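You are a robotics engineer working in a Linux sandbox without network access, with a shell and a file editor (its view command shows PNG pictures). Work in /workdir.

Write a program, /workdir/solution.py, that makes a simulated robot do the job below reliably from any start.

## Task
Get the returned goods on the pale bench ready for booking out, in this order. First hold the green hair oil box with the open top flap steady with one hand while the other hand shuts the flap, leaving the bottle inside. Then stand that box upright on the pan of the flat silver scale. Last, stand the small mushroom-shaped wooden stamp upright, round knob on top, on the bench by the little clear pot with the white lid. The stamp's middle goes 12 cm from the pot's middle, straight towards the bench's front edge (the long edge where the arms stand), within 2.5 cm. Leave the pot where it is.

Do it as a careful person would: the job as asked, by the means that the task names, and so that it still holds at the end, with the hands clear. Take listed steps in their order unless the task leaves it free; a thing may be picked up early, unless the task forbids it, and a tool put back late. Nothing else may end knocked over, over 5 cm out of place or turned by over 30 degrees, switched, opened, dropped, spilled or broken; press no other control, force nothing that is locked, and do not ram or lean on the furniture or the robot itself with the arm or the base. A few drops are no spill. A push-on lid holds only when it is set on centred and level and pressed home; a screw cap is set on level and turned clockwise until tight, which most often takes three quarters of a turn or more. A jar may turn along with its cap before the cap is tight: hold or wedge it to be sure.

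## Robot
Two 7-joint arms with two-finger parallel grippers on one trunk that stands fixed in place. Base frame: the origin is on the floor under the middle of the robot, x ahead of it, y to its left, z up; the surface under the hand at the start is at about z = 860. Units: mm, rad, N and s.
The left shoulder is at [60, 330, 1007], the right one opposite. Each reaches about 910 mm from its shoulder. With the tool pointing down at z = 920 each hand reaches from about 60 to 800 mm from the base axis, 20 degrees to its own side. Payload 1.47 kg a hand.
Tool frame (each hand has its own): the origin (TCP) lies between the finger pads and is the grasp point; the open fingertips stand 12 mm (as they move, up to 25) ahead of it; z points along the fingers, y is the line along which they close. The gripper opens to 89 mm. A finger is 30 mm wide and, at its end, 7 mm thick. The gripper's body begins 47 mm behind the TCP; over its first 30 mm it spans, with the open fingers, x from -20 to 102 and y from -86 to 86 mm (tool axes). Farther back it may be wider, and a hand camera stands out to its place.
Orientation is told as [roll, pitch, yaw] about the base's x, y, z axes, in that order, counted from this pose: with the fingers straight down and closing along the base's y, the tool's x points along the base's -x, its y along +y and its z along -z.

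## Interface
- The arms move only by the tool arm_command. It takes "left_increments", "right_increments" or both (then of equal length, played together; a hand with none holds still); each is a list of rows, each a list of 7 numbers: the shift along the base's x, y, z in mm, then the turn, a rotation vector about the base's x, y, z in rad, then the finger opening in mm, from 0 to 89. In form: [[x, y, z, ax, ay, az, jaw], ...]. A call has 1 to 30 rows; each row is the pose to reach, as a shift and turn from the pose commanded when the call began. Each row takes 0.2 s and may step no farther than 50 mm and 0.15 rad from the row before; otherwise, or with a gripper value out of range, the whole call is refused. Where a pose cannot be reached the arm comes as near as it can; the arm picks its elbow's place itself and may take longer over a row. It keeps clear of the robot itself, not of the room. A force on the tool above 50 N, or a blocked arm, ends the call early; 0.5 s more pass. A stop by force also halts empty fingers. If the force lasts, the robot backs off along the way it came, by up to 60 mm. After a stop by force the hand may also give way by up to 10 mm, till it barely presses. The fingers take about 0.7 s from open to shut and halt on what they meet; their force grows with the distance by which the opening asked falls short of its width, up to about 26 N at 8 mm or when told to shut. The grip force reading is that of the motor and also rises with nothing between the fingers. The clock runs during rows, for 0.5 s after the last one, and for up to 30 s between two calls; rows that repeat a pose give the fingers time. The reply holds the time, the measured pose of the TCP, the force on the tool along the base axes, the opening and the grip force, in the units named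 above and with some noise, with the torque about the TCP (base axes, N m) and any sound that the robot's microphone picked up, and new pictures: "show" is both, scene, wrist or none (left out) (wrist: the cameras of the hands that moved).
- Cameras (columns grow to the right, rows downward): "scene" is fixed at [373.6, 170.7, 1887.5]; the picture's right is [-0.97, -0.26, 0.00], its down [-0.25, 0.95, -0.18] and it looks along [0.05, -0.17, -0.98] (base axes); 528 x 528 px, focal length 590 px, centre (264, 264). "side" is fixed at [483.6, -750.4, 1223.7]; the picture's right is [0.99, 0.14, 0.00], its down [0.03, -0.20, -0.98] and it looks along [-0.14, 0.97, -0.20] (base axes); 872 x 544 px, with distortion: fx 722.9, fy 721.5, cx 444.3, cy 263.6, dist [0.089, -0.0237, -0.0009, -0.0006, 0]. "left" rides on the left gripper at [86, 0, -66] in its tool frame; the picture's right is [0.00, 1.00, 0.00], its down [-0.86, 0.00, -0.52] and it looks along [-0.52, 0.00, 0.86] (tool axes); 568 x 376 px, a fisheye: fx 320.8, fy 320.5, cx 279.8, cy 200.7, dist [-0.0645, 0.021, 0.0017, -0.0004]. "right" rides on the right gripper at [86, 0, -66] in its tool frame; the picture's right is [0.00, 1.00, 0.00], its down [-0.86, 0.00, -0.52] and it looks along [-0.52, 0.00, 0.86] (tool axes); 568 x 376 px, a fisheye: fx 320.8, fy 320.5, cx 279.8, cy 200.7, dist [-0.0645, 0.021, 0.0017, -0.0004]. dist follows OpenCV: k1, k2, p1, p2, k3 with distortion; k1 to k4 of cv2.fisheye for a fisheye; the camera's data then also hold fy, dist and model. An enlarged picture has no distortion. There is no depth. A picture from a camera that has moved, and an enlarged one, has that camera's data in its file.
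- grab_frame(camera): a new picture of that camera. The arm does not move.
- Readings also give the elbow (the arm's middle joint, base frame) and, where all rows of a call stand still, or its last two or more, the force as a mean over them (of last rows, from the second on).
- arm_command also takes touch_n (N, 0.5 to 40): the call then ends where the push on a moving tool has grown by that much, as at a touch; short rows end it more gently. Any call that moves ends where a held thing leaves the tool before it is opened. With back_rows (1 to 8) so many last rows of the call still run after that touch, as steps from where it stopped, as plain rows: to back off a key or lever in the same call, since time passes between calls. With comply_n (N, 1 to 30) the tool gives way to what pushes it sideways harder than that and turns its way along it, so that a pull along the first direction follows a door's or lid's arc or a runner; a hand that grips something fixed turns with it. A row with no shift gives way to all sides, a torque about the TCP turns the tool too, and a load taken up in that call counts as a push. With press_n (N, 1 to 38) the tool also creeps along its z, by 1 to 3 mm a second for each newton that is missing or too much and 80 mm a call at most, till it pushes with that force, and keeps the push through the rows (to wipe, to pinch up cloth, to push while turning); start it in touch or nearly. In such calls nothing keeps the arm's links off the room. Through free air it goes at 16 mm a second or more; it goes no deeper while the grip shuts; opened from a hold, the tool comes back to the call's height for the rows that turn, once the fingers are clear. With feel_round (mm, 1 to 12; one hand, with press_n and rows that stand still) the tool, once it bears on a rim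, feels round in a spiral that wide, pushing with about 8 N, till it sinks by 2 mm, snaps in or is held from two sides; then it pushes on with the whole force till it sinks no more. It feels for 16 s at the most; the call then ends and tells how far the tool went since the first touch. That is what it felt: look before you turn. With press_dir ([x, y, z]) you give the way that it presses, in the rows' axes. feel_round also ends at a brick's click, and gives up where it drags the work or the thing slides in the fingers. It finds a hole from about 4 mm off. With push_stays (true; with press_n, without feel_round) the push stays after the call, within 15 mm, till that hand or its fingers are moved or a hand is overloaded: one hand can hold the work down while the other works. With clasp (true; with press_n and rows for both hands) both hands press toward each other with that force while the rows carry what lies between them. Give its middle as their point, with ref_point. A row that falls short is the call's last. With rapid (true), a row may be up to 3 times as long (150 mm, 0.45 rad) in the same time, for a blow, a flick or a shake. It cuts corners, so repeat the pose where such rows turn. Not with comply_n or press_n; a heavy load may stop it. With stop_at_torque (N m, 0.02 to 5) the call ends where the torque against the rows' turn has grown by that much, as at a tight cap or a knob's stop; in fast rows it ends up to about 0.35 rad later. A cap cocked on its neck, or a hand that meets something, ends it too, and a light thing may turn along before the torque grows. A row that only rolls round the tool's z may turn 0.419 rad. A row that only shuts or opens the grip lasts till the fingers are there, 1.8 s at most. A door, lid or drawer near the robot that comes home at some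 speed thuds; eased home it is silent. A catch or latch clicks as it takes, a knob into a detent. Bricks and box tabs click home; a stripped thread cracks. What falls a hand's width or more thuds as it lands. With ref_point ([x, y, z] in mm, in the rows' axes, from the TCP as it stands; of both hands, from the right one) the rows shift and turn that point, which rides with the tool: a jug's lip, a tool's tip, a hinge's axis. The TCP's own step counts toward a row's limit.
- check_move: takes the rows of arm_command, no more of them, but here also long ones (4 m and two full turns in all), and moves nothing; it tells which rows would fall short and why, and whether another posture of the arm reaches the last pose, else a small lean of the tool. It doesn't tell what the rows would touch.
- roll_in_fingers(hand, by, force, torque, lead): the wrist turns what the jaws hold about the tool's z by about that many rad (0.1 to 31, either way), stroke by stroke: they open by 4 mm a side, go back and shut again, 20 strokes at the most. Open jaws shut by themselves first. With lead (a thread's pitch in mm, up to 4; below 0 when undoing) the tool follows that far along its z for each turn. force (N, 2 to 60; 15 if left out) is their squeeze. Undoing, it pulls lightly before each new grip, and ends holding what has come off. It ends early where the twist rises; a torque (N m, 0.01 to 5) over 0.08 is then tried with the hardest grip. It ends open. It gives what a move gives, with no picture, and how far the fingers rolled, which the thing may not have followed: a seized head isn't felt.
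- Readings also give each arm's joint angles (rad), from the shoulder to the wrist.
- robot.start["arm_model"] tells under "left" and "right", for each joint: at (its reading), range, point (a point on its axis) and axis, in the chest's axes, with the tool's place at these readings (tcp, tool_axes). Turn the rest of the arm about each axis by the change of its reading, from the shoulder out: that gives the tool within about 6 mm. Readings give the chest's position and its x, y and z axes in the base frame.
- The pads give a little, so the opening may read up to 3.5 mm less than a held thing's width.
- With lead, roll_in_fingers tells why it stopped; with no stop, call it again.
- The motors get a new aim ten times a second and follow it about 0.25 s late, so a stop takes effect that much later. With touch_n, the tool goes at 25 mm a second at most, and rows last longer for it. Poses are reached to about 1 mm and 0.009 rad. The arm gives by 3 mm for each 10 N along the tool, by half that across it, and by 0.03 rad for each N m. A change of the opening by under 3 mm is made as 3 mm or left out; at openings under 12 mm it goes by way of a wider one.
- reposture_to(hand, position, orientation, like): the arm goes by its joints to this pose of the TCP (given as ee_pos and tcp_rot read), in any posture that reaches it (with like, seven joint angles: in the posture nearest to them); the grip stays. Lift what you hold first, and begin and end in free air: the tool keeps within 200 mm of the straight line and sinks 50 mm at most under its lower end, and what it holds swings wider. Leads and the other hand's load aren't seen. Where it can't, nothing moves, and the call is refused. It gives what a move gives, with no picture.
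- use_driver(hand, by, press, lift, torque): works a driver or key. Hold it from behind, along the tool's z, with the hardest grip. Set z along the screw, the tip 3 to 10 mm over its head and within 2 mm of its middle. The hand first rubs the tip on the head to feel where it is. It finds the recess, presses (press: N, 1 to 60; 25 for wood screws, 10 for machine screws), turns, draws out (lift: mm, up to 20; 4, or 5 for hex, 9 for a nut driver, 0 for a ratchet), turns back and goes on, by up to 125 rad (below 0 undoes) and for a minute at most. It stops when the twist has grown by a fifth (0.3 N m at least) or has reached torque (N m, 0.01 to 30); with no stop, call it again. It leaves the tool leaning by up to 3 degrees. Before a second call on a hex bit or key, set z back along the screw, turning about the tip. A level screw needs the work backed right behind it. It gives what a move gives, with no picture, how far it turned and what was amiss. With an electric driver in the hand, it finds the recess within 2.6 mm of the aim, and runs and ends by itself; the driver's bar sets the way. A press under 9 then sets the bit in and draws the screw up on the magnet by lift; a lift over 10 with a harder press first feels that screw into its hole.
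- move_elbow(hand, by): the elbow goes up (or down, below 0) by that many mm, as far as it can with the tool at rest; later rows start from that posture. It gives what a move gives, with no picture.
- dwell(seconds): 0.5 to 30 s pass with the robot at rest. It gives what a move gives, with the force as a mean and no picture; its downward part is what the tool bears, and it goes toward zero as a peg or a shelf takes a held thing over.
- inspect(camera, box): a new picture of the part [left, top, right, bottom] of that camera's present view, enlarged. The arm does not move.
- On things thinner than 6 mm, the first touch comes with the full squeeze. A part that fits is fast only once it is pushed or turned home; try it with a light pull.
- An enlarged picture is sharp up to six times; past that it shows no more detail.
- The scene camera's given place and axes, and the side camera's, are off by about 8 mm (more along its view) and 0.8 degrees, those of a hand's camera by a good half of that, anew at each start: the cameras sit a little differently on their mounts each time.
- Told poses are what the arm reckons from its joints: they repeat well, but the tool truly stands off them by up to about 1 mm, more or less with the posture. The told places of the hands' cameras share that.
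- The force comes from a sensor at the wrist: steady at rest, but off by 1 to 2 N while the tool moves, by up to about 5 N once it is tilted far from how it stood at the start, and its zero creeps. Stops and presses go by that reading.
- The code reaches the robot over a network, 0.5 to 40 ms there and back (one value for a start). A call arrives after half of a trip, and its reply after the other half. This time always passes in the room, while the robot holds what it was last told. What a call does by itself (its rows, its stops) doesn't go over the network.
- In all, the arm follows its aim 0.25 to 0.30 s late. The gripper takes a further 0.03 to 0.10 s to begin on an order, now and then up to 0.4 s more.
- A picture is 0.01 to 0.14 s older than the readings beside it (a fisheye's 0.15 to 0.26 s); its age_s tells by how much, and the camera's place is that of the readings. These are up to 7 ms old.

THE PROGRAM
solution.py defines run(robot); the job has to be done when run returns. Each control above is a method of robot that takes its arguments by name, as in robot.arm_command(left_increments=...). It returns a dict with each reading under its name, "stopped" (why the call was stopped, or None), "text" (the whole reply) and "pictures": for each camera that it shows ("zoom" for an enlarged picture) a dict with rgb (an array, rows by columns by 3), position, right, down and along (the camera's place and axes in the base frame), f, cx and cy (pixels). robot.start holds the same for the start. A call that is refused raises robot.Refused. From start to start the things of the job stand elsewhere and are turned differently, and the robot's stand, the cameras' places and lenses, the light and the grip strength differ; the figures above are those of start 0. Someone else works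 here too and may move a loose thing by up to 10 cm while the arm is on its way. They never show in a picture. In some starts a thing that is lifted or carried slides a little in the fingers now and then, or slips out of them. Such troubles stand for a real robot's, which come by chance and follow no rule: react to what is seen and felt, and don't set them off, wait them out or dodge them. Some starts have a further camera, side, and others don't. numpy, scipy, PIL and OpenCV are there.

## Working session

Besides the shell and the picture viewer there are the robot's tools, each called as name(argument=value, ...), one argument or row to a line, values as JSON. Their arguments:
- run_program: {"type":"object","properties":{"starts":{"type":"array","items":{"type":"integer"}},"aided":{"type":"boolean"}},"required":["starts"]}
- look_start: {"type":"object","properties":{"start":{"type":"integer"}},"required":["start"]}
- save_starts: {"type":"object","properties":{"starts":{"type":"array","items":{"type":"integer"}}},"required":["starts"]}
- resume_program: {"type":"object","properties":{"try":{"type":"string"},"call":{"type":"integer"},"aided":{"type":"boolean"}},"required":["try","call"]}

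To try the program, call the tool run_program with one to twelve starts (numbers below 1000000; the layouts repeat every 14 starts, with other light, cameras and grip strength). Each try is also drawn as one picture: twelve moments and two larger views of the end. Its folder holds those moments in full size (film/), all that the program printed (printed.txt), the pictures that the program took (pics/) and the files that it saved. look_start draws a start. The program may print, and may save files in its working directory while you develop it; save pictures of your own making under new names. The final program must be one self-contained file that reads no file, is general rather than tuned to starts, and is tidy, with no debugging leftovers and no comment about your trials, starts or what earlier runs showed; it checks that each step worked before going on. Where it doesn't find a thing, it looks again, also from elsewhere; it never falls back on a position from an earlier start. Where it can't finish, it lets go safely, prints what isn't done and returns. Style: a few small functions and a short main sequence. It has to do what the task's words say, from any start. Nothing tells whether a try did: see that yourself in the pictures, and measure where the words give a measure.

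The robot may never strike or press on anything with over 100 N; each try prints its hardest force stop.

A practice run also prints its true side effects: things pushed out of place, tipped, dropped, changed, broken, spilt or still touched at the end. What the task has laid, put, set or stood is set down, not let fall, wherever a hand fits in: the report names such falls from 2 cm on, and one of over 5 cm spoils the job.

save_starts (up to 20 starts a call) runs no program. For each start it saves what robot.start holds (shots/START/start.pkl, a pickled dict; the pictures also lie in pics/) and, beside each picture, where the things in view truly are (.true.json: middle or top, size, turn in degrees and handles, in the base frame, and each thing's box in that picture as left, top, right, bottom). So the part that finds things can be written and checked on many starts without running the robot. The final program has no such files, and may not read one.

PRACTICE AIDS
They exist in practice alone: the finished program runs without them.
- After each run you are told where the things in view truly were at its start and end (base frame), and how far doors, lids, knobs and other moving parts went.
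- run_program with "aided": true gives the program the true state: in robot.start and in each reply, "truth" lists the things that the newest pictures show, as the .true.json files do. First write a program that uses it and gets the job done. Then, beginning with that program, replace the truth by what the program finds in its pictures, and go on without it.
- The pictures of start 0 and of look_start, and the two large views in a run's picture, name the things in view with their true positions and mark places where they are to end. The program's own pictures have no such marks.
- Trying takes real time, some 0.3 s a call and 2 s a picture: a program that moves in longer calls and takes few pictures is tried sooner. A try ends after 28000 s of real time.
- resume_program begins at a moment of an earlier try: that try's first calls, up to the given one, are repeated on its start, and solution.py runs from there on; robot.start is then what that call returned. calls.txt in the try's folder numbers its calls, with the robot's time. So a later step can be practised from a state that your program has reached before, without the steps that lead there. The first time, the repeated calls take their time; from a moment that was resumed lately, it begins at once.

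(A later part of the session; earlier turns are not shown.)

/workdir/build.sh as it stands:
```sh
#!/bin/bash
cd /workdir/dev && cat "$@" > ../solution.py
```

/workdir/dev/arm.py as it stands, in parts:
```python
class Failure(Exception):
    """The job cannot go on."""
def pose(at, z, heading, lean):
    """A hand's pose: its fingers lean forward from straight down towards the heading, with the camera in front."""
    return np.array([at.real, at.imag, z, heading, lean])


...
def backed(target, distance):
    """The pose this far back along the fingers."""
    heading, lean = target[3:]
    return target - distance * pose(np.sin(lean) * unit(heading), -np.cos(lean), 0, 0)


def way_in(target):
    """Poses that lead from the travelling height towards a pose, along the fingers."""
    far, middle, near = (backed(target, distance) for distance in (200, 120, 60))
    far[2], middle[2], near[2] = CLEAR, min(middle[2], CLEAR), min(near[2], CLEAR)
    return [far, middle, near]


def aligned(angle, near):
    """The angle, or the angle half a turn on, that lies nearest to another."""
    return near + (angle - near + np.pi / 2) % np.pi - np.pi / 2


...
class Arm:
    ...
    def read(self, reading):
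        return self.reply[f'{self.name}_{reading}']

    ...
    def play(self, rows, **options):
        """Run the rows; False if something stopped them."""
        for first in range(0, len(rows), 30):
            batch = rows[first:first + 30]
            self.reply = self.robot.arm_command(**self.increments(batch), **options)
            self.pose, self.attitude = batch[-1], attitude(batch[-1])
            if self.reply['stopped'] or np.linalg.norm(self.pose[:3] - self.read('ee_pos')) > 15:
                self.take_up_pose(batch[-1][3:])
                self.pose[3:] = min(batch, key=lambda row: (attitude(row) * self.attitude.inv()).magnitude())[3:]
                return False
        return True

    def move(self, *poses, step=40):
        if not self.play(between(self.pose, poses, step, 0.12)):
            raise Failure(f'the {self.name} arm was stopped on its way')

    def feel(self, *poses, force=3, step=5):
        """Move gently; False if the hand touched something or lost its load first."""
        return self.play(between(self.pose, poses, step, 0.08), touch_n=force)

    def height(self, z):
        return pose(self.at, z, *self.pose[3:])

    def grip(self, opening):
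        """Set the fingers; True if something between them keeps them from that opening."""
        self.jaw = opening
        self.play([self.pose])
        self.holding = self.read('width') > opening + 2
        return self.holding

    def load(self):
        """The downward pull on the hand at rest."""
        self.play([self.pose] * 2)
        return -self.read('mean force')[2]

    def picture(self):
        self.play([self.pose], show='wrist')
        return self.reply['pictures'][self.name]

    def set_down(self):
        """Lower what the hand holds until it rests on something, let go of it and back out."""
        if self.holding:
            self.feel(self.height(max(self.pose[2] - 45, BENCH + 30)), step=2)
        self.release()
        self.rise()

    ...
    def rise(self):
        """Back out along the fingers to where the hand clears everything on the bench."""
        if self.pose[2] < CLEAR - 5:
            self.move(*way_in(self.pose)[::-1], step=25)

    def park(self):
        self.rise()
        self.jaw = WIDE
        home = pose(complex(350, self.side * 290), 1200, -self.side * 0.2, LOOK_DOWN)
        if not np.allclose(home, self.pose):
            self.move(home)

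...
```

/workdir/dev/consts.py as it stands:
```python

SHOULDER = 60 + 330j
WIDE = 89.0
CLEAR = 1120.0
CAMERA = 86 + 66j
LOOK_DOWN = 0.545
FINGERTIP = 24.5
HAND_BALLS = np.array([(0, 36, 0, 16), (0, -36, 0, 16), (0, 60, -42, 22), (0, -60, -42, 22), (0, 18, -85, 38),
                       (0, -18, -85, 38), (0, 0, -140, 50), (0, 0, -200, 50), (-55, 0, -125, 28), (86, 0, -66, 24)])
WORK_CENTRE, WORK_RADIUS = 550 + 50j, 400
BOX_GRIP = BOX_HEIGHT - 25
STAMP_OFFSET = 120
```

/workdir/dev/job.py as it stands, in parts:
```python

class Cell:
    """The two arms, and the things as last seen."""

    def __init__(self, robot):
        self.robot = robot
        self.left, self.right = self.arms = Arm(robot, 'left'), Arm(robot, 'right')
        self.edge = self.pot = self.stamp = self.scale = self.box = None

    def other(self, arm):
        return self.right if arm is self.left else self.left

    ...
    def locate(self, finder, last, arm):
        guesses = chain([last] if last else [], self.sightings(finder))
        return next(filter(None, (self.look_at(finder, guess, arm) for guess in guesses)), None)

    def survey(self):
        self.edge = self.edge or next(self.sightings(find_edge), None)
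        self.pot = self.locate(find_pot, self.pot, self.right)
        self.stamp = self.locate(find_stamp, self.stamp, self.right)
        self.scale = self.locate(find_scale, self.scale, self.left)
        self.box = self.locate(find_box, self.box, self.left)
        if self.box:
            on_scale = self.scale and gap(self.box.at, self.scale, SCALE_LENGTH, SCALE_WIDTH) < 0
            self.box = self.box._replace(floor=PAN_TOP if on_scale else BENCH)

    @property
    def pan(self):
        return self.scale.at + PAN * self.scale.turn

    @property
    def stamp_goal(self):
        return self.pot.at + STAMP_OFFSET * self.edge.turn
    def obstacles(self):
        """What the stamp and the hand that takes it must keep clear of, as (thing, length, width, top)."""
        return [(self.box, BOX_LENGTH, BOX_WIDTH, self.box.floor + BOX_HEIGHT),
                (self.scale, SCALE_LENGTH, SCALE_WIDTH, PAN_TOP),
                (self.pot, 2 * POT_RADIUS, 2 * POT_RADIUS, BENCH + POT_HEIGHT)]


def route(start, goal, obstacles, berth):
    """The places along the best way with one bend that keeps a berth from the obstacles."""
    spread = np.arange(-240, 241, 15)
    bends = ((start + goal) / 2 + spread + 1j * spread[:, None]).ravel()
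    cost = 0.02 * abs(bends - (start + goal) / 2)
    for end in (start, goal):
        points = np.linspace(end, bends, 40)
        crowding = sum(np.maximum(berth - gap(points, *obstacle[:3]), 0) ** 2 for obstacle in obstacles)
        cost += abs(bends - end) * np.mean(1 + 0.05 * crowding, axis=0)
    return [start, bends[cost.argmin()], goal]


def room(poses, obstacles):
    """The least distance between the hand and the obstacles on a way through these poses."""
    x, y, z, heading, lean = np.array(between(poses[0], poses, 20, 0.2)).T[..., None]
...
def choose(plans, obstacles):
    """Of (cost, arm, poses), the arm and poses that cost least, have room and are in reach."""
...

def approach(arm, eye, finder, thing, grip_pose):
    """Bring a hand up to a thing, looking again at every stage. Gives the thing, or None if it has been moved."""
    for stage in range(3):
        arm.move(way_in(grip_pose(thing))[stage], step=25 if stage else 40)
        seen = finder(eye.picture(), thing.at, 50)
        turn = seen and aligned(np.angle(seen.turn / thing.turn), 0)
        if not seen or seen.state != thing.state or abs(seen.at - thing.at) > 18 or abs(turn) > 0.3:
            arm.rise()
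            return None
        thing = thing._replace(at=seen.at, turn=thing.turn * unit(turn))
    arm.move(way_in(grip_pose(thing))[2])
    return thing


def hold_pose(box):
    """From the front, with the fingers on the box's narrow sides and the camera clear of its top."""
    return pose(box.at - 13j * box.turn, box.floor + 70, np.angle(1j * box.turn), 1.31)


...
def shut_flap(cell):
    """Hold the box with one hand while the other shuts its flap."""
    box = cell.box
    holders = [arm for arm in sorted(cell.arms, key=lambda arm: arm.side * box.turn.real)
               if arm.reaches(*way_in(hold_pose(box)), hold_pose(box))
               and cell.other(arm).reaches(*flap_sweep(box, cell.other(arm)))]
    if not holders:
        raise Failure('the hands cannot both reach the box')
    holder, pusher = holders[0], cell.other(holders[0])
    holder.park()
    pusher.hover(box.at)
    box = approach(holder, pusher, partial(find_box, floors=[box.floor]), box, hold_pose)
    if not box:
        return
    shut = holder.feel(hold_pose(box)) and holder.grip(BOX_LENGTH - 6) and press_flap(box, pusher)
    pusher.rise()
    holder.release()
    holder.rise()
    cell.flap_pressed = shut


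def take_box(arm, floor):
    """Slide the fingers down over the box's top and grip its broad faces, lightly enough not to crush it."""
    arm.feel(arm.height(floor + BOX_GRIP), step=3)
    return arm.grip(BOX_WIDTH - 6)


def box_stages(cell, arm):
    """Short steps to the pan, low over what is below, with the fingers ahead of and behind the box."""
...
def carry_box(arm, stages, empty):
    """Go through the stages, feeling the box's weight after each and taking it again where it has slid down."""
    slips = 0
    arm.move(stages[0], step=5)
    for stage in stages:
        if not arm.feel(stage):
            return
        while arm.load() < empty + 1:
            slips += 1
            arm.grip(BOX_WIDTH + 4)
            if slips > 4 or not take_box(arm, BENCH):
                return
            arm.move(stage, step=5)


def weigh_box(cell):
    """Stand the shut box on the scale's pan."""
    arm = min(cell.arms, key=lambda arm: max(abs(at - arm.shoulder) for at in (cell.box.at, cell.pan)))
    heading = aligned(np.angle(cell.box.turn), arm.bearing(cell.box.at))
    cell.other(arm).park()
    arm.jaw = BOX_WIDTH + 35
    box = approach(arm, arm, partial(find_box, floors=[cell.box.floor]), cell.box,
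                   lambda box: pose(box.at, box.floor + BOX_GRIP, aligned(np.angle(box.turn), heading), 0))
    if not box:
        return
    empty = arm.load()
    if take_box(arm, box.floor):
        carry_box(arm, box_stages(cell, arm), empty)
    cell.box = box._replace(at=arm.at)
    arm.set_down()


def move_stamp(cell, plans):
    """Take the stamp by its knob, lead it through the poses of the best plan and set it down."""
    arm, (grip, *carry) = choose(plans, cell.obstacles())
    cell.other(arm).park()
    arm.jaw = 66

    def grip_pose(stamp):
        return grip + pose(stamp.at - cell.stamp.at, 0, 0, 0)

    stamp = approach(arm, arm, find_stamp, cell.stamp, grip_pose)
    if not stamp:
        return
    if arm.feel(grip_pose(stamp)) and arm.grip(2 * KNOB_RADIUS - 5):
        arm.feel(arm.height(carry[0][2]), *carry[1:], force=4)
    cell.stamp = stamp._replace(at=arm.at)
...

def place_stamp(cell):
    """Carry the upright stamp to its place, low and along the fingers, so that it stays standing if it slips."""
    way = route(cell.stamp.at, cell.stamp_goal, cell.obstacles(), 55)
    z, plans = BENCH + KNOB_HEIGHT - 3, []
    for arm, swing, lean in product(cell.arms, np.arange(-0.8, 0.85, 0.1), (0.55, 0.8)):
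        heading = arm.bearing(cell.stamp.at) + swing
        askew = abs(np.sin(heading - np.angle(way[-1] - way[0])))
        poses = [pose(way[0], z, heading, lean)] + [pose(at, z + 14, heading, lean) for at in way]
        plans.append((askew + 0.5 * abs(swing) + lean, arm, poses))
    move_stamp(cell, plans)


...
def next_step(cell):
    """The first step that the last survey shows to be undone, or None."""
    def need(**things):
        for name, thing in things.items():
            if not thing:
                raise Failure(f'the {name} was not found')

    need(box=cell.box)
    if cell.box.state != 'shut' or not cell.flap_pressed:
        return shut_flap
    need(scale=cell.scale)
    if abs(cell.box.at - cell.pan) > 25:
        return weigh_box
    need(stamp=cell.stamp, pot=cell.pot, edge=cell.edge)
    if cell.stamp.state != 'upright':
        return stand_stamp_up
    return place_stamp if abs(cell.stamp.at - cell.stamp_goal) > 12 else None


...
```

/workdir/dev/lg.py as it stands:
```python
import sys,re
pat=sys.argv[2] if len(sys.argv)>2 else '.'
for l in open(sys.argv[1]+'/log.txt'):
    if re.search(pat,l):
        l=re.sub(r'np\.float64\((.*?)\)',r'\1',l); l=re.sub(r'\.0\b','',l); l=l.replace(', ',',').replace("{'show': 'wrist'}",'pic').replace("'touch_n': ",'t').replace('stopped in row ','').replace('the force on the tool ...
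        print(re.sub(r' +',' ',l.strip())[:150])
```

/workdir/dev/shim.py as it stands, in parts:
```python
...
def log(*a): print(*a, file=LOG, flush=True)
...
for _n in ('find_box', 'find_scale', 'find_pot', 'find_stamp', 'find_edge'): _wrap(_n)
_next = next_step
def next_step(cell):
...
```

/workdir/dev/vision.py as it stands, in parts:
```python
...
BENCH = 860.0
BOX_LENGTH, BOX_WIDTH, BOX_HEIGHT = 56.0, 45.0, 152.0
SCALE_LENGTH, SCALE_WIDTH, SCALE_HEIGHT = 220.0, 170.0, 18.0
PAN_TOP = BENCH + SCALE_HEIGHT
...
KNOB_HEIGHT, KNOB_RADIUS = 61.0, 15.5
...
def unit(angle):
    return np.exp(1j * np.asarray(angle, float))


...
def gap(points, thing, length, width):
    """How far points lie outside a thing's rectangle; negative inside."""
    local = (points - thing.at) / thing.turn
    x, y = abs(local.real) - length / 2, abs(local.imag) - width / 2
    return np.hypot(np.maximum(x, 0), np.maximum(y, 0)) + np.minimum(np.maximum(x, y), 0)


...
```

```bash
cd /workdir && cp dev/job.py old/job_v1.py && python3 - <<'E'
s=open('dev/job.py').read()
def rep(a,b):
    global s
    assert s.count(a)==1,a
    s=s.replace(a,b)
rep('''        self.box = self.locate(find_box, self.box, self.left)
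        if self.box:
            on_scale = self.scale and gap(self.box.at, self.scale, SCALE_LENGTH, SCALE_WIDTH) < 0
            self.box = self.box._replace(floor=PAN_TOP if on_scale else BENCH)
''','''        self.box = self.locate(find_box, self.box, self.left)
        need(box=self.box, scale=self.scale)
        on_scale = gap(self.box.at, self.scale, SCALE_LENGTH, SCALE_WIDTH) < 0
        self.box = self.box._replace(floor=PAN_TOP if on_scale else BENCH)

    def steps_confirmed(self):
        """How many of the job's steps, in their order, the last survey shows to be done."""
        stamp_stands = self.stamp and self.pot and self.edge and self.stamp.state == 'upright'
        return [self.box.state == 'shut', abs(self.box.at - self.pan) < 25,
                bool(stamp_stands) and abs(self.stamp.at - self.stamp_goal) < 12, False].index(False)
''')
rep('''class Cell:
''','''def need(**things):
    for name, thing in things.items():
        if not thing:
            raise Failure(f'the {name} was not found')


class Cell:
''')
rep('''        crowding = sum(np.maximum(berth - gap(points, *obstacle[:3]), 0) ** 2 for obstacle in obstacles)
        cost += abs(bends - end) * np.mean(1 + 0.05 * crowding, axis=0)
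''','''        cost += abs(bends - end)
        for obstacle in obstacles:
            gaps = gap(points, *obstacle[:3])
            wanted = np.minimum(berth, gaps[0] + 0.2 * abs(points - end))
            cost += 0.05 * abs(bends - end) * np.mean(np.maximum(wanted - gaps, 0) ** 2, axis=0)
''')
a=s.index('def approach'); b=s.index('def hold_pose')
s=s[:a]+'''def approach(arm, eye, finder, thing, grip):
    """Bring a hand up to a thing, looking again at every stage; False if the thing is no longer where it was."""
    for stage, step in zip(way_in(grip), (40, 25, 25)):
        arm.move(stage, step=step)
        seen = finder(eye.picture(), thing.at, 50)
        if not seen or seen.state != thing.state or abs(seen.at - thing.at) > 15:
            arm.rise()
            return False
    return True


'''+s[b:]
rep('''    box = approach(holder, pusher, partial(find_box, floors=[box.floor]), box, hold_pose)
    if not box:
        return
''','''    if not approach(holder, pusher, partial(find_box, floors=[box.floor]), box, hold_pose(box)):
        return False
''')
rep('''    cell.flap_pressed = shut
''','''    return shut
''')
rep('''        if not arm.feel(stage):
            return
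''','''        if not arm.feel(stage):
            return False
''')
rep('''                return
            arm.move(stage, step=5)
''','''                return False
            arm.move(stage, step=5)
    return True
''')
a=s.index('def weigh_box'); b=s.index('def place_stamp')
s=s[:a]+'''def weigh_box(cell):
    """Stand the shut box on the scale's pan."""
    box = cell.box
    arm = min(cell.arms, key=lambda arm: max(abs(at - arm.shoulder) for at in (box.at, cell.pan)))
    grip = pose(box.at, box.floor + BOX_GRIP, aligned(np.angle(box.turn), arm.bearing(box.at)), 0)
    cell.other(arm).park()
    arm.jaw = BOX_WIDTH + 35
    if not approach(arm, arm, partial(find_box, floors=[box.floor]), box, grip):
        return False
    empty = arm.load()
    carried = take_box(arm, box.floor) and carry_box(arm, box_stages(cell, arm), empty)
    cell.box = box._replace(at=arm.at)
    arm.set_down()
    return carried


def move_stamp(cell, plans):
    """Take the stamp by its knob, lead it through the poses of the best plan and set it down."""
    arm, (grip, *carry) = choose(plans, cell.obstacles())
    cell.other(arm).park()
    arm.jaw = 66
    if not approach(arm, arm, find_stamp, cell.stamp, grip):
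        return False
    carried = (arm.feel(grip) and arm.grip(2 * KNOB_RADIUS - 5)
               and arm.feel(arm.height(carry[0][2]), *carry[1:], force=4))
    cell.stamp = cell.stamp._replace(at=arm.at)
    arm.set_down()
    return carried


'''+s[b:]
a=s.index('def place_stamp'); 
s=s[:a]+'''def carrying_plans(cell):
    """Ways to carry the upright stamp to its place, low over the bench and as nearly along the fingers as may be."""
    way, z = route(cell.stamp.at, cell.stamp_goal, cell.obstacles(), 55), BENCH + KNOB_HEIGHT - 3
    for arm, swing, lean in product(cell.arms, np.arange(-0.8, 0.85, 0.1), (0.55, 0.8)):
        heading = arm.bearing(cell.stamp.at) + swing
        askew = abs(np.sin(heading - np.angle(way[-1] - way[0])))
        poses = [pose(way[0], z, heading, lean)] + [pose(at, z + 14, heading, lean) for at in way]
        yield askew + 0.5 * abs(swing) + lean, arm, poses


def righting_plans(cell):
    """Ways to take a fallen stamp's knob from above and swing its foot down under it."""
    for arm, swing in product(cell.arms, np.arange(-1.4, 1.45, 0.2)):
        bearing = arm.bearing(cell.stamp.at)
        start = bearing + np.angle(cell.stamp.turn / unit(bearing))
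        poses = [pose(cell.stamp.at, BENCH + KNOB_RADIUS, start, -0.15)]
        for share in np.linspace(0, 1, 6):
            tilt = 1.45 * share
            z = BENCH + KNOB_HEIGHT * np.sin(tilt) + KNOB_RADIUS * np.cos(tilt) + 12
            poses.append(pose(cell.stamp.at, z, start + share * (bearing + swing - start), tilt - 0.15))
        yield abs(swing) + abs(bearing + swing - start) / 2, arm, [backed(knob, 13) for knob in poses]


def place_stamp(cell):
    """Stand the stamp in front of the pot; one that lies is first stood up where it is."""
    need(stamp=cell.stamp, pot=cell.pot, edge=cell.edge)
    if cell.stamp.state == 'upright':
        return move_stamp(cell, carrying_plans(cell))
    move_stamp(cell, righting_plans(cell))
    return False


def let_go(cell):
    for arm in sorted(cell.arms, key=lambda arm: arm.holding):
        try:
            if arm.holding:
                arm.set_down()
            arm.park()
        except (Failure, cell.robot.Refused) as trouble:
            print(f'The {arm.name} hand could not be moved clear: {trouble}.')


def run(robot):
    steps = [(shut_flap, "shutting the box's flap"), (weigh_box, 'standing the box on the scale'),
             (place_stamp, 'standing the stamp by the pot')]
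    cell, done, failures = Cell(robot), 0, 0
    for rounds_left in range(ROUNDS, -1, -1):
        try:
            cell.survey()
            done = min(done, cell.steps_confirmed())
            if done == len(steps) or not rounds_left:
                break
            done += steps[done][0](cell)
        except (Failure, robot.Refused) as trouble:
            print(f'Trouble: {trouble}.')
            failures += 1
            if failures == 3:
                break
            let_go(cell)
    let_go(cell)
    print('Not done: ' + ', '.join(name for _, name in steps[done:]) + '.' if steps[done:] else 'Done.')
'''
open('dev/job.py','w').write(s)
c=open('dev/consts.py').read()
open('dev/consts.py','w').write(c+'ROUNDS = 14\n')
h=open('dev/shim.py').read()
a=h.index('_next = next_step')
h=h[:a]+'''def _step(name):
    f = globals()[name]
    def g(cell):
        log('STEP', name); r = f(cell); log('STEP end', name, r); print(name[:5] + ('' if r else '!'), end=' '); return r
    globals()[name] = g
for _n in ('shut_flap', 'weigh_box', 'place_stamp'): _step(_n)
'''
open('dev/shim.py','w').write(h)
E
sed -i "s/self.holding = self.read('width') > opening + 2/self.holding = bool(self.read('width') > opening + 2)/" dev/arm.py
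./build.sh vision.py consts.py arm.py job.py shim.py && python3 -c "import ast;ast.parse(open('solution.py').read())"
```

```text
(no output)
```

run_program(
  starts=[135,141,143,147,153,151],
  aided=true,
)

```text
start 135: the program ran to its end; ended at 244 s after 155 calls; force stops 0; side effects: none; picture: runs/017_start135/film.png
truly, at the start (base frame, mm): returned hair oil box middle [410.0, 100.0, 936.0], turned 0.0 degrees; hair oil box flap middle [410.0, 126.0, 1037.0], turned to 100.0 degrees (shut 0.0, open 160.0); check scale pan top [598.0, 250.0, 878.0], turned -90.0 degrees; rubber stamp middle [720.0, 208.0, 899.0], turned -90.0 degrees; bench front strip top [370.0, -50.0, 860.0], turned -90.0 degrees; hair oil flask middle [410.0, 100.0, 933.0], turned 0.0 degrees
truly, at the end (base frame, mm): returned hair oil box middle [597.0, 255.0, 954.0], turned -24.0 degrees; hair oil box flap middle [596.0, 253.0, 1030.0], turned to -0.0 degrees (shut 0.0, open 160.0); check scale pan top [598.0, 250.0, 878.0], turned -90.0 degrees; rubber stamp middle [428.0, -189.0, 899.0], turned -90.0 degrees; bench front strip top [370.0, -50.0, 860.0], turned -90.0 degrees; hair oil flask middle [596.0, 255.0, 951.0], turned -24.0 degrees; check scale tare button middle [494.0, 195.0, 879.0], slid to -0.0 (shut 0.0, open 2.0); sample pot lid middle [550.0, -190.0, 897.0], turned -90.0 degrees; sample pot middle [550.0, -190.0, 880.0], turned -90.0 degrees; check scale middle [580.0, 250.0, 869.0], turned -90.0 degrees; return slip card middle [440.0, 500.0, 860.0], turned -90.0 degrees; old yellow offer ticket middle [580.0, 420.0, 860.0], turned -102.0 degrees
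truly, parts that move: hair oil box flap turns from 0 (shut) to 160 (open) degrees: 100 at the start, -0 to 100 on the way, -0 at the end; check scale tare button slides from 0 (shut) to 2 (open) mm: -0 at the start, -0 to -0 on the way, -0 at the end; copper brown shampoo bottle pump slides from 0 (shut) to 8 (open) mm: -0 at the start, -0 to -0 on the way, -0 at the end; slate blue tester bottle pump slides from 0 (shut) to 8 (open) mm: -0 at the start, -0 to -0 on the way, -0 at the end; green print key slides from 0 (shut) to 4 (open) mm: -0 at the start, -0 to -0 on the way, -0 at the end; ticket roll lid turns from 0 (shut) to 105 (open) degrees: -0 at the start, -0 to -0 on the way, -0 at the end; ticket station power switch turns from -8 (shut) to 8 (open) degrees: 8 at the start, 8 to 8 on the way, 8 at the end
shut_ weigh place Done.

start 141: the program ran to its end; ended at 275 s after 183 calls; force stops 0; side effects: none; picture: runs/017_start141/film.png
truly, at the start (base frame, mm): returned hair oil box middle [460.0, 100.0, 936.0], turned 0.0 degrees; hair oil box flap middle [460.0, 126.0, 1037.0], turned to 100.0 degrees (shut 0.0, open 160.0); check scale pan top [648.0, 250.0, 878.0], turned -90.0 degrees; rubber stamp middle [625.0, 116.0, 899.0], turned -90.0 degrees; bench front strip top [420.0, -50.0, 860.0], turned -90.0 degrees; hair oil flask middle [460.0, 100.0, 933.0], turned 0.0 degrees; check scale tare button middle [544.0, 195.0, 879.0], slid to -0.0 (shut 0.0, open 2.0)
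truly, at the end (base frame, mm): returned hair oil box middle [652.0, 243.0, 954.0], turned -96.0 degrees; hair oil box flap middle [650.0, 243.0, 1030.0], turned to -0.0 degrees (shut 0.0, open 160.0); check scale pan top [648.0, 250.0, 878.0], turned -90.0 degrees; rubber stamp middle [479.0, -186.0, 899.0], turned -112.0 degrees; bench front strip top [420.0, -50.0, 860.0], turned -90.0 degrees; check scale tare button middle [544.0, 195.0, 879.0], slid to -0.0 (shut 0.0, open 2.0); sample pot lid middle [600.0, -190.0, 897.0], turned -90.0 degrees; sample pot middle [600.0, -190.0, 880.0], turned -90.0 degrees; return slip card middle [490.0, 500.0, 860.0], turned -90.0 degrees; check scale middle [630.0, 250.0, 869.0], turned -90.0 degrees
truly, parts that move: hair oil box flap turns from 0 (shut) to 160 (open) degrees: 100 at the start, -0 to 100 on the way, -0 at the end; check scale tare button slides from 0 (shut) to 2 (open) mm: -0 at the start, -0 to -0 on the way, -0 at the end; copper brown shampoo bottle pump slides from 0 (shut) to 8 (open) mm: -0 at the start, -0 to -0 on the way, -0 at the end; slate blue tester bottle pump slides from 0 (shut) to 8 (open) mm: -0 at the start, -0 to -0 on the way, -0 at the end; green print key slides from 0 (shut) to 4 (open) mm: -0 at the start, -0 to -0 on the way, -0 at the end; ticket station power switch turns from -8 (shut) to 8 (open) degrees: 8 at the start, 8 to 8 on the way, 8 at the end; ticket roll lid turns from 0 (shut) to 105 (open) degrees: -0 at the start, -0 to -0 on the way, -0 at the end
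shut_ weigh place place Done.

start 143: the program ran to its end; ended at 278 s after 182 calls; force stops 0; side effects: none; picture: runs/017_start143/film.png
truly, at the start (base frame, mm): returned hair oil box middle [410.0, 100.0, 936.0], turned 0.0 degrees; hair oil box flap middle [410.0, 126.0, 1037.0], turned to 100.0 degrees (shut 0.0, open 160.0); check scale pan top [598.0, 250.0, 878.0], turned -90.0 degrees; rubber stamp middle [614.0, 77.0, 899.0], turned -90.0 degrees; bench front strip top [370.0, -50.0, 860.0], turned -90.0 degrees; sample pot lid middle [550.0, -190.0, 897.0], turned -90.0 degrees; hair oil flask middle [410.0, 100.0, 933.0], turned 0.0 degrees; sample pot middle [550.0, -190.0, 880.0], turned -90.0 degrees
truly, at the end (base frame, mm): returned hair oil box middle [597.0, 251.0, 954.0], turned -28.0 degrees; hair oil box flap middle [596.0, 250.0, 1030.0], turned to -0.0 degrees (shut 0.0, open 160.0); check scale pan top [599.0, 252.0, 878.0], turned -91.0 degrees; rubber stamp middle [427.0, -185.0, 899.0], turned -91.0 degrees; bench front strip top [370.0, -50.0, 860.0], turned -90.0 degrees; hair oil flask middle [598.0, 251.0, 951.0], turned -28.0 degrees; check scale tare button middle [494.0, 199.0, 879.0], slid to -0.0 (shut 0.0, open 2.0); sample pot lid middle [550.0, -190.0, 897.0], turned -90.0 degrees; sample pot middle [550.0, -190.0, 880.0], turned -90.0 degrees; check scale middle [581.0, 252.0, 869.0], turned -91.0 degrees; return slip card middle [440.0, 500.0, 860.0], turned -90.0 degrees; old yellow offer ticket middle [580.0, 420.0, 860.0], turned -102.0 degrees
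truly, parts that move: hair oil box flap turns from 0 (shut) to 160 (open) degrees: 100 at the start, -0 to 100 on the way, -0 at the end; check scale tare button slides from 0 (shut) to 2 (open) mm: -0 at the start, -0 to -0 on the way, -0 at the end; copper brown shampoo bottle pump slides from 0 (shut) to 8 (open) mm: -0 at the start, -0 to -0 on the way, -0 at the end; slate blue tester bottle pump slides from 0 (shut) to 8 (open) mm: -0 at the start, -0 to -0 on the way, -0 at the end; green print key slides from 0 (shut) to 4 (open) mm: -0 at the start, -0 to -0 on the way, -0 at the end; ticket station power switch turns from -8 (shut) to 8 (open) degrees: 8 at the start, 8 to 8 on the way, 8 at the end; ticket roll lid turns from 0 (shut) to 105 (open) degrees: -0 at the start, -0 to -0 on the way, -0 at the end
shut_ weigh! weigh place Done.

start 147: the program ran to its end; ended at 235 s after 149 calls; force stops 0; side effects: none; picture: runs/017_start147/film.png
truly, at the start (base frame, mm): returned hair oil box middle [460.0, 100.0, 936.0], turned 0.0 degrees; hair oil box flap middle [460.0, 126.0, 1037.0], turned to 100.0 degrees (shut 0.0, open 160.0); check scale pan top [648.0, 250.0, 878.0], turned -90.0 degrees; rubber stamp middle [642.0, 100.0, 899.0], turned -90.0 degrees; bench front strip top [420.0, -50.0, 860.0], turned -90.0 degrees; hair oil flask middle [460.0, 100.0, 933.0], turned 0.0 degrees; sample pot lid middle [600.0, -190.0, 897.0], turned -90.0 degrees; check scale tare button middle [544.0, 195.0, 879.0], slid to -0.0 (shut 0.0, open 2.0); sample pot middle [600.0, -190.0, 880.0], turned -90.0 degrees; check scale middle [630.0, 250.0, 869.0], turned -90.0 degrees
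truly, at the end (base frame, mm): returned hair oil box middle [644.0, 248.0, 954.0], turned -96.0 degrees; hair oil box flap middle [642.0, 249.0, 1030.0], turned to -0.0 degrees (shut 0.0, open 160.0); check scale pan top [648.0, 250.0, 878.0], turned -90.0 degrees; rubber stamp middle [479.0, -189.0, 899.0], turned -90.0 degrees; bench front strip top [420.0, -50.0, 860.0], turned -90.0 degrees; check scale tare button middle [544.0, 195.0, 879.0], slid to -0.0 (shut 0.0, open 2.0); hair oil flask middle [645.0, 249.0, 951.0], turned -97.0 degrees; sample pot lid middle [600.0, -190.0, 897.0], turned -90.0 degrees; sample pot middle [600.0, -190.0, 880.0], turned -90.0 degrees; return slip card middle [490.0, 500.0, 860.0], turned -90.0 degrees; check scale middle [630.0, 250.0, 869.0], turned -90.0 degrees
truly, parts that move: hair oil box flap turns from 0 (shut) to 160 (open) degrees: 100 at the start, -0 to 100 on the way, -0 at the end; check scale tare button slides from 0 (shut) to 2 (open) mm: -0 at the start, -0 to -0 on the way, -0 at the end; copper brown shampoo bottle pump slides from 0 (shut) to 8 (open) mm: -0 at the start, -0 to -0 on the way, -0 at the end; slate blue tester bottle pump slides from 0 (shut) to 8 (open) mm: -0 at the start, -0 to -0 on the way, -0 at the end; green print key slides from 0 (shut) to 4 (open) mm: -0 at the start, -0 to -0 on the way, -0 at the end; ticket station power switch turns from -8 (shut) to 8 (open) degrees: 8 at the start, 8 to 8 on the way, 8 at the end; ticket roll lid turns from 0 (shut) to 105 (open) degrees: -0 at the start, -0 to -0 on the way, -0 at the end
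shut_ weigh place Done.

start 153: the program ran to its end; ended at 227 s after 145 calls; force stops 0; side effects: none; picture: runs/017_start153/film.png
truly, at the start (base frame, mm): returned hair oil box middle [410.0, 100.0, 936.0], turned 0.0 degrees; hair oil box flap middle [410.0, 126.0, 1037.0], turned to 100.0 degrees (shut 0.0, open 160.0); check scale pan top [598.0, 250.0, 878.0], turned -90.0 degrees; rubber stamp middle [614.0, 86.0, 899.0], turned -90.0 degrees; bench front strip top [370.0, -50.0, 860.0], turned -90.0 degrees; hair oil flask middle [410.0, 100.0, 933.0], turned 0.0 degrees; sample pot lid middle [550.0, -190.0, 897.0], turned -90.0 degrees; sample pot middle [550.0, -190.0, 880.0], turned -90.0 degrees
truly, at the end (base frame, mm): returned hair oil box middle [595.0, 251.0, 954.0], turned -30.0 degrees; hair oil box flap middle [594.0, 249.0, 1030.0], turned to -0.0 degrees (shut 0.0, open 160.0); check scale pan top [598.0, 250.0, 878.0], turned -90.0 degrees; rubber stamp middle [428.0, -188.0, 899.0], turned -90.0 degrees; bench front strip top [370.0, -50.0, 860.0], turned -90.0 degrees; check scale tare button middle [494.0, 195.0, 879.0], slid to -0.0 (shut 0.0, open 2.0); sample pot lid middle [550.0, -190.0, 897.0], turned -90.0 degrees; sample pot middle [550.0, -190.0, 880.0], turned -90.0 degrees; check scale middle [580.0, 250.0, 869.0], turned -90.0 degrees; return slip card middle [440.0, 500.0, 860.0], turned -90.0 degrees; old yellow offer ticket middle [580.0, 420.0, 860.0], turned -102.0 degrees
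truly, parts that move: hair oil box flap turns from 0 (shut) to 160 (open) degrees: 100 at the start, -0 to 100 on the way, -0 at the end; check scale tare button slides from 0 (shut) to 2 (open) mm: -0 at the start, -0 to -0 on the way, -0 at the end; slate blue tester bottle pump slides from 0 (shut) to 8 (open) mm: -0 at the start, -0 to -0 on the way, -0 at the end; copper brown shampoo bottle pump slides from 0 (shut) to 8 (open) mm: -0 at the start, -0 to -0 on the way, -0 at the end; green print key slides from 0 (shut) to 4 (open) mm: -0 at the start, -0 to -0 on the way, -0 at the end; ticket station power switch turns from -8 (shut) to 8 (open) degrees: 8 at the start, 8 to 8 on the way, 8 at the end; ticket roll lid turns from 0 (shut) to 105 (open) degrees: -0 at the start, -0 to -0 on the way, -0 at the end
shut_ weigh place Done.

start 151: the program ran to its end; ended at 230 s after 155 calls; force stops 0; side effects: none; picture: runs/017_start151/film.png
truly, at the start (base frame, mm): returned hair oil box middle [410.0, 100.0, 936.0], turned 0.0 degrees; hair oil box flap middle [410.0, 126.0, 1037.0], turned to 100.0 degrees (shut 0.0, open 160.0); check scale pan top [598.0, 250.0, 878.0], turned -90.0 degrees; rubber stamp middle [706.0, 6.0, 899.0], turned -90.0 degrees; bench front strip top [370.0, -50.0, 860.0], turned -90.0 degrees; hair oil flask middle [410.0, 100.0, 933.0], turned 0.0 degrees; sample pot lid middle [550.0, -190.0, 897.0], turned -90.0 degrees; check scale tare button middle [494.0, 195.0, 879.0], slid to -0.0 (shut 0.0, open 2.0); sample pot middle [550.0, -190.0, 880.0], turned -90.0 degrees; check scale middle [580.0, 250.0, 869.0], turned -90.0 degrees
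truly, at the end (base frame, mm): returned hair oil box middle [603.0, 249.0, 954.0], turned -25.0 degrees; hair oil box flap middle [602.0, 248.0, 1030.0], turned to -0.0 degrees (shut 0.0, open 160.0); check scale pan top [598.0, 250.0, 878.0], turned -90.0 degrees; rubber stamp middle [432.0, -190.0, 899.0], turned -90.0 degrees; bench front strip top [370.0, -50.0, 860.0], turned -90.0 degrees; check scale tare button middle [494.0, 195.0, 879.0], slid to -0.0 (shut 0.0, open 2.0); sample pot lid middle [550.0, -190.0, 897.0], turned -90.0 degrees; sample pot middle [550.0, -190.0, 880.0], turned -90.0 degrees; check scale middle [580.0, 250.0, 869.0], turned -90.0 degrees; return slip card middle [440.0, 500.0, 860.0], turned -90.0 degrees; old yellow offer ticket middle [580.0, 420.0, 860.0], turned -102.0 degrees
truly, parts that move: hair oil box flap turns from 0 (shut) to 160 (open) degrees: 100 at the start, -0 to 100 on the way, -0 at the end; check scale tare button slides from 0 (shut) to 2 (open) mm: -0 at the start, -0 to -0 on the way, -0 at the end; copper brown shampoo bottle pump slides from 0 (shut) to 8 (open) mm: -0 at the start, -0 to -0 on the way, -0 at the end; slate blue tester bottle pump slides from 0 (shut) to 8 (open) mm: -0 at the start, -0 to -0 on the way, -0 at the end; green print key slides from 0 (shut) to 4 (open) mm: -0 at the start, -0 to -0 on the way, -0 at the end; ticket station power switch turns from -8 (shut) to 8 (open) degrees: 8 at the start, 8 to 8 on the way, 8 at the end; ticket roll lid turns from 0 (shut) to 105 (open) degrees: -0 at the start, -0 to -0 on the way, -0 at the end
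shut_ weigh place Done.
```

```bash
cd /workdir && python3 dev/lg.py runs/017_start143 | awk '/STEP weigh_box/{f=1} f{print} /STEP end weigh/{if(f)exit}' | cut -c1-135 | tail -42
```

```text
* flap ([448,110,1017],None,None,0)
l 121.9 [470,116.5,1021,-1.34,0] j 39 at [470.1,116.5,1020.9] F [-0.4,0.1,-1.7] w 44.5 16.6 {t3}
* box ([470,116,953],-76,0,None)
* flap ([468,115,1029],None,None,0.3)
l 122.8 [470,116.5,1021,-1.34,0] j 39 at [469.8,116.3,1020.7] F [-0.15,0.13,-1.59] w 44.5 16.4
l 124.4 [490.67,121.33,1021,-1.34,0] j 39 at [490.7,121,1020.3] F [-0.5,0,-2] w 44.5 16.5 {t3}
* box ([491,120,952],-76,0,None)
* flap ([489,119,1028],None,None,0.3)
l 125.3 [490.67,121.33,1021,-1.34,0] j 39 at [490.6,120.9,1020.8] F [-0.46,0.05,-1.85] w 44.5 16.1
* box ([491,120,953],-76,0,None)
* flap ([489,119,1029],None,None,0.3)
l 126.9 [511.33,126.17,1021,-1.34,0] j 39 at [511.1,126.3,1020.6] F [-0.3,0.5,-2.3] w 44.5 16.4 {t3}
* box ([511,126,953],-76,1,None)
* flap ([510,124,1029],None,None,0.3)
l 127.8 [511.33,126.17,1021,-1.34,0] j 39 at [510.8,126.1,1020.8] F [-0.29,0.41,-2.3] w 44.5 16.4
* box ([511,125,953],-76,1,None)
* flap ([509,124,1029],None,None,0.3)
l 129.3 [532,131,1021,-1.34,0] j 39 at [532.3,130.2,1020.5] F [-0.3,0.3,-1.8] w 44.5 16.8 {t3}
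* box ([532,130,952],-76,0,None)
* flap ([531,128,1029],None,None,0.3)
l 130.3 [532,131,1021,-1.34,0] j 39 at [532,130.1,1020.5] F [-0.17,0.05,-1.88] w 44.5 16.7
* box ([532,129,952],-76,1,None)
* flap ([530,128,1029],None,None,0.3)
l 133 [532,131,1021,-0.49,0] j 39 at [531.9,130.1,1021] F [-0.4,0.1,-1.8] w 44.5 16 {t3}
* box ([533,130,953],-28,0,None)
* flap ([532,128,1029],None,None,0.3)
l 134 [532,131,1021,-0.49,0] j 39 at [531.8,130,1020.9] F [-0.42,0.09,-1.86] w 44.5 16.3
l 135.2 [542.67,150.83,1021,-0.49,0] j 39 at [534.6,134.8,1020.5] F [-0.2,0.2,-1.9] w 44.5 16.8 {t3} STOP 3 (left hand): force; the c
* box ([535,134,952],-28,0,None)
* flap ([535,132,1029],None,None,0.2)
* check scale pan ([599,252,878],-91,None,None)
* check scale tare button ([494,199,879],None,None,-0)
* check scale ([581,252,869],-91,0,None)
l 137.9 [534.6,134.8,975.5,-0.49,0] j 39 at [534.1,134.7,1004.6] F [-0.1,0,-1.3] w 44.5 16.7 {t3} STOP 11 (left hand): force; the
* box ([535,134,936],-28,0,None)
* flap ([534,132,1013],None,None,0.2)
l 139.2 [534.1,134.7,1004.6,-0.49,0] j 48 at [534.1,134.6,1004.5] F [-0.2,0,0.2] w 48.8 0.1
* box ([534,134,936],-28,0,None)
* flap ([533,132,1012],None,None,-0)
l 140.3 [534.1,134.7,1004.6,-0.49,0] j 74 at [534.1,134.6,1004.5] F [-0.26,-0.02,0.41] w 73.7 0.1
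l 142.3 [534.1,134.7,1120,-0.49,0] j 74 at [533.6,135,1119.8] F [-0.7,0.1,-0.2] w 73.7 0
STEP end weigh_box FalseException ignored on flushing sys.stdout:
BrokenPipeError: [Errno 32] Broken pipe
```

```bash
cd /workdir && python3 dev/lg.py runs/017_start141 | awk '/STEP place/{f=1} f{print}' | grep -v pic | cut -c1-135 | head -44
```

```text
STEP place_stamp
l 187.2 [350,290,1200,-0.2,0.55] j 89 at [349.3,289.6,1199.5] F [0.2,0.3,0.1] w 88.8 0
r 190.5 [571.22,23,1120,1.07,0.55] j 66 at [571,23.1,1120.1] F [-0.3,-0.2,-0.2] w 65.5 0
SEE find_stamp r 50 cam [589,59,1221] ('0.86',622,114,0,'upright',860)
r 193.6 [591.3,59.68,1020.3,1.07,0.55] j 66 at [591.3,60.2,1020] F [-0.4,-0.4,0.1] w 65.5 0.1
SEE find_stamp r 50 cam [610,95,1121] ('0.90',621,114,176,'upright',860)
r 195.5 [606.36,87.19,969.15,1.07,0.55] j 66 at [606.5,88.3,969.1] F [-0.3,-0.4,-0.3] w 65.5 0.1
SEE find_stamp r 50 cam [625,123,1070] ('0.93',620,114,176,'upright',860)
r 199.4 [621.42,114.69,918,1.07,0.55] j 66 at [621.3,115.5,917.6] F [-0.3,0.1,-0.2] w 65.5 0.1 {t3}
r 200.7 [621.42,114.69,918,1.07,0.55] j 26 at [621.2,115.6,917.7] F [-0.2,0.22,-0.18] w 30.9 18.5
* rubber stamp ([622,118,899],-91,0,None)
r 217 [476,-190,932,1.07,0.55] j 26 at [476.2,-189.3,931.7] F [0,-0.1,0.4] w 34.4 0.1 {t4}
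* rubber stamp ([465,-207,911],-115,11,None)
r 218.1 [476,-190,890,1.07,0.55] j 26 at [476.1,-189.2,931.8] F [0.4,0,0.2] w 30.9 18.1 {t3} STOP 1 (right hand): the held thing left t
* rubber stamp ([471,-199,899],-112,0,None)
r 219.4 [476.1,-189.2,931.8,1.07,0.55] j 35 at [475.9,-189.1,931.5] F [-0.1,0.2,-0.5] w 34.4 0.1
r 220.5 [476.1,-189.2,931.8,1.07,0.55] j 60 at [475.9,-189.1,931.6] F [-0.12,0.06,-0.39] w 59.2 0
r 223 [425.9,-280.89,1120,1.07,0.55] j 60 at [425.4,-281.6,1119.7] F [-0.4,0.1,-0.5] w 59.2 0
STEP end place_stamp True
r 225.2 [557.95,-199.94,1120,0.26,0.55] j 89 at [558.5,-199.6,1119.7] F [-0.1,0.1,-0.4] w 88.8 0
SEE find_pot r 130 cam [596,-189,1222] ('0.84',596,-188,0,None,860)
r 227.1 [438.73,-202.54,1120,0.32,0.55] j 89 at [438.9,-202,1119.5] F [-0.5,0,0.1] w 88.8 0.1
SEE find_stamp r 130 cam [477,-190,1221] ('0.88',466,-198,160,'upright',860)
r 229.2 [350,-290,1200,0.2,0.55] j 89 at [350.1,-290,1199.7] F [0.3,-0.4,-0.7] w 88.8 0.1
l 231.9 [595.13,247.96,1120,-0.15,0.55] j 89 at [594.1,247.8,1120.1] F [0.2,0.2,0.1] w 88.8 0.1
SEE find_scale r 130 cam [633,242,1221] ('0.79',634,242,0,None,860)
l 235.1 [615.16,242.15,1120,-0.16,0.55] j 89 at [614.8,241.7,1119.8] F [0.5,0.1,0.3] w 88.8 0
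SEE find_box r 130 cam [654,236,1221] ('0.76',654,236,-96,'shut',878)
STEP place_stamp
l 239.4 [350,290,1200,-0.2,0.55] j 89 at [350.7,289.5,1199.7] F [0.4,0.3,0] w 88.8 0.1
r 241.1 [394.65,-274.28,1120,0.81,0.55] j 66 at [395.1,-274.5,1120] F [-0.2,-0.1,0.3] w 65.9 0.1
SEE find_stamp r 50 cam [422,-245,1221] ('0.86',468,-200,152,'upright',860)
r 243.4 [423.38,-243.9,1020.3,0.81,0.55] j 66 at [423.9,-243.8,1020] F [-0.4,-0.6,-0.1] w 65.9 0.1
SEE find_stamp r 50 cam [450,-215,1122] ('0.92',467,-200,160,'upright',860)
r 245.3 [444.93,-221.12,969.15,0.81,0.55] j 66 at [445,-221.1,969] F [-0.3,0,-0.1] w 65.9 0.1
SEE find_stamp r 50 cam [472,-192,1070] ('0.94',466,-200,160,'upright',860)
r 249.2 [466.48,-198.33,918,0.81,0.55] j 66 at [466.6,-198.7,918.5] F [-0.2,-0.2,-0.2] w 65.9 0.1 {t3}
r 250.6 [466.48,-198.33,918,0.81,0.55] j 26 at [466.6,-198.7,918.3] F [-0.23,-0.16,-0.26] w 30.4 17.4
* rubber stamp ([469,-197,899],-112,0,None)
r 252.5 [476,-188,932,0.81,0.55] j 26 at [476.4,-187.8,931.9] F [-0.4,0,-0.8] w 30.4 18.1 {t4}
* rubber stamp ([478,-186,913],-112,1,None)
r 254.8 [476,-188,890,0.81,0.55] j 26 at [476.5,-188.2,918.1] F [-0.2,-0.4,0.4] w 30.4 17.5 {t3} STOP 9 (right hand): force; the
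* rubber stamp ([478,-186,899],-112,0,None)
r 256.1 [476.5,-188.2,918.1,0.81,0.55] j 34 at [476.5,-188.2,918.1] F [-0.3,-0.5,0.1] w 34.4 0
```

```bash
cd /workdir && python3 dev/lg.py runs/017_start143 2>/dev/null | awk '/STEP weigh_box/{f=1} f{print} /STEP end weigh/{if(f)exit}' | grep -v '\* flap' | cut -c1-135 | sed -n '9,32p'; ls runs/017_start141/film; cat runs/017_start141/printed.txt
```

```text
l 99.6 [408,102,1047,-0.05,0] j 80 at [407,101.8,1046.9] F [0.05,-0.15,-0.38] w 80 0.1 pic
SEE find_box r 50 cam [494,98,1113] ('0.55',402,102,-3,'shut',860)
l 100.8 [408,102,1047,-0.05,0] j 80 at [407,101.8,1046.9] F [0.03,-0.21,-0.39] w 80 0.1
l 105.5 [408,102,987,-0.05,0] j 80 at [407.4,101.3,986.7] F [0.1,0.2,0.1] w 80 0.1 {t3}
l 106.7 [408,102,987,-0.05,0] j 39 at [407.5,101.2,987] F [0.11,0.14,-0.02] w 44.1 15.6
* box ([408,101,936],-3,0,None)
l 108.6 [408,102,1003,-0.05,0] j 39 at [408.1,101.9,1002.9] F [-0.1,0.2,-1.9] w 44.1 15.8
* box ([409,102,940],-3,0,None)
l 109.3 [408,102,1003,-0.05,0] j 39 at [408,101.9,1002.9] F [-0.12,0.25,-1.92] w 44.1 16.1 {t3}
l 110.3 [408,102,1003,-0.05,0] j 39 at [408,101.9,1002.9] F [-0.12,0.28,-1.94] w 44.1 16.4
l 114.2 [408,102,1003,-1.34,0] j 39 at [407.6,102.1,1002.7] F [-0.2,-0.2,-1.7] w 44.1 16.4 {t3}
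* box ([408,101,940],-77,0,None)
l 115.2 [408,102,1003,-1.34,0] j 39 at [407.6,102,1003] F [-0.03,-0.07,-1.88] w 44.1 16.5
* box ([408,101,940],-76,0,None)
l 116.7 [428.67,106.83,1003,-1.34,0] j 39 at [428.1,106.9,1002.8] F [-0.2,-0.1,-1.9] w 44.1 16.3 {t3}
* box ([428,106,940],-76,0,None)
l 117.7 [428.67,106.83,1003,-1.34,0] j 39 at [427.9,106.7,1002.8] F [-0.21,-0.17,-2.01] w 44.1 15.9
* box ([428,106,941],-76,0,None)
l 119.2 [449.33,111.67,1003,-1.34,0] j 39 at [449.1,111.6,1002.5] F [-0.4,0.3,-1.5] w 44.1 16 {t3}
* box ([449,111,940],-76,0,None)
l 120.1 [449.33,111.67,1003,-1.34,0] j 39 at [449,111.5,1002.7] F [-0.23,0.24,-1.67] w 44.1 16.2
* box ([449,110,940],-76,0,None)
l 121.9 [470,116.5,1021,-1.34,0] j 39 at [470.1,116.5,1020.9] F [-0.4,0.1,-1.7] w 44.5 16.6 {t3}
* box ([470,116,953],-76,0,None)
00_0s.png
01_11s.png
02_24s.png
03_43s.png
04_59s.png
05_83s.png
06_99s.png
07_125s.png
08_148s.png
09_191s.png
10_225s.png
11_275s.png
shut_ weigh place place Done.
```

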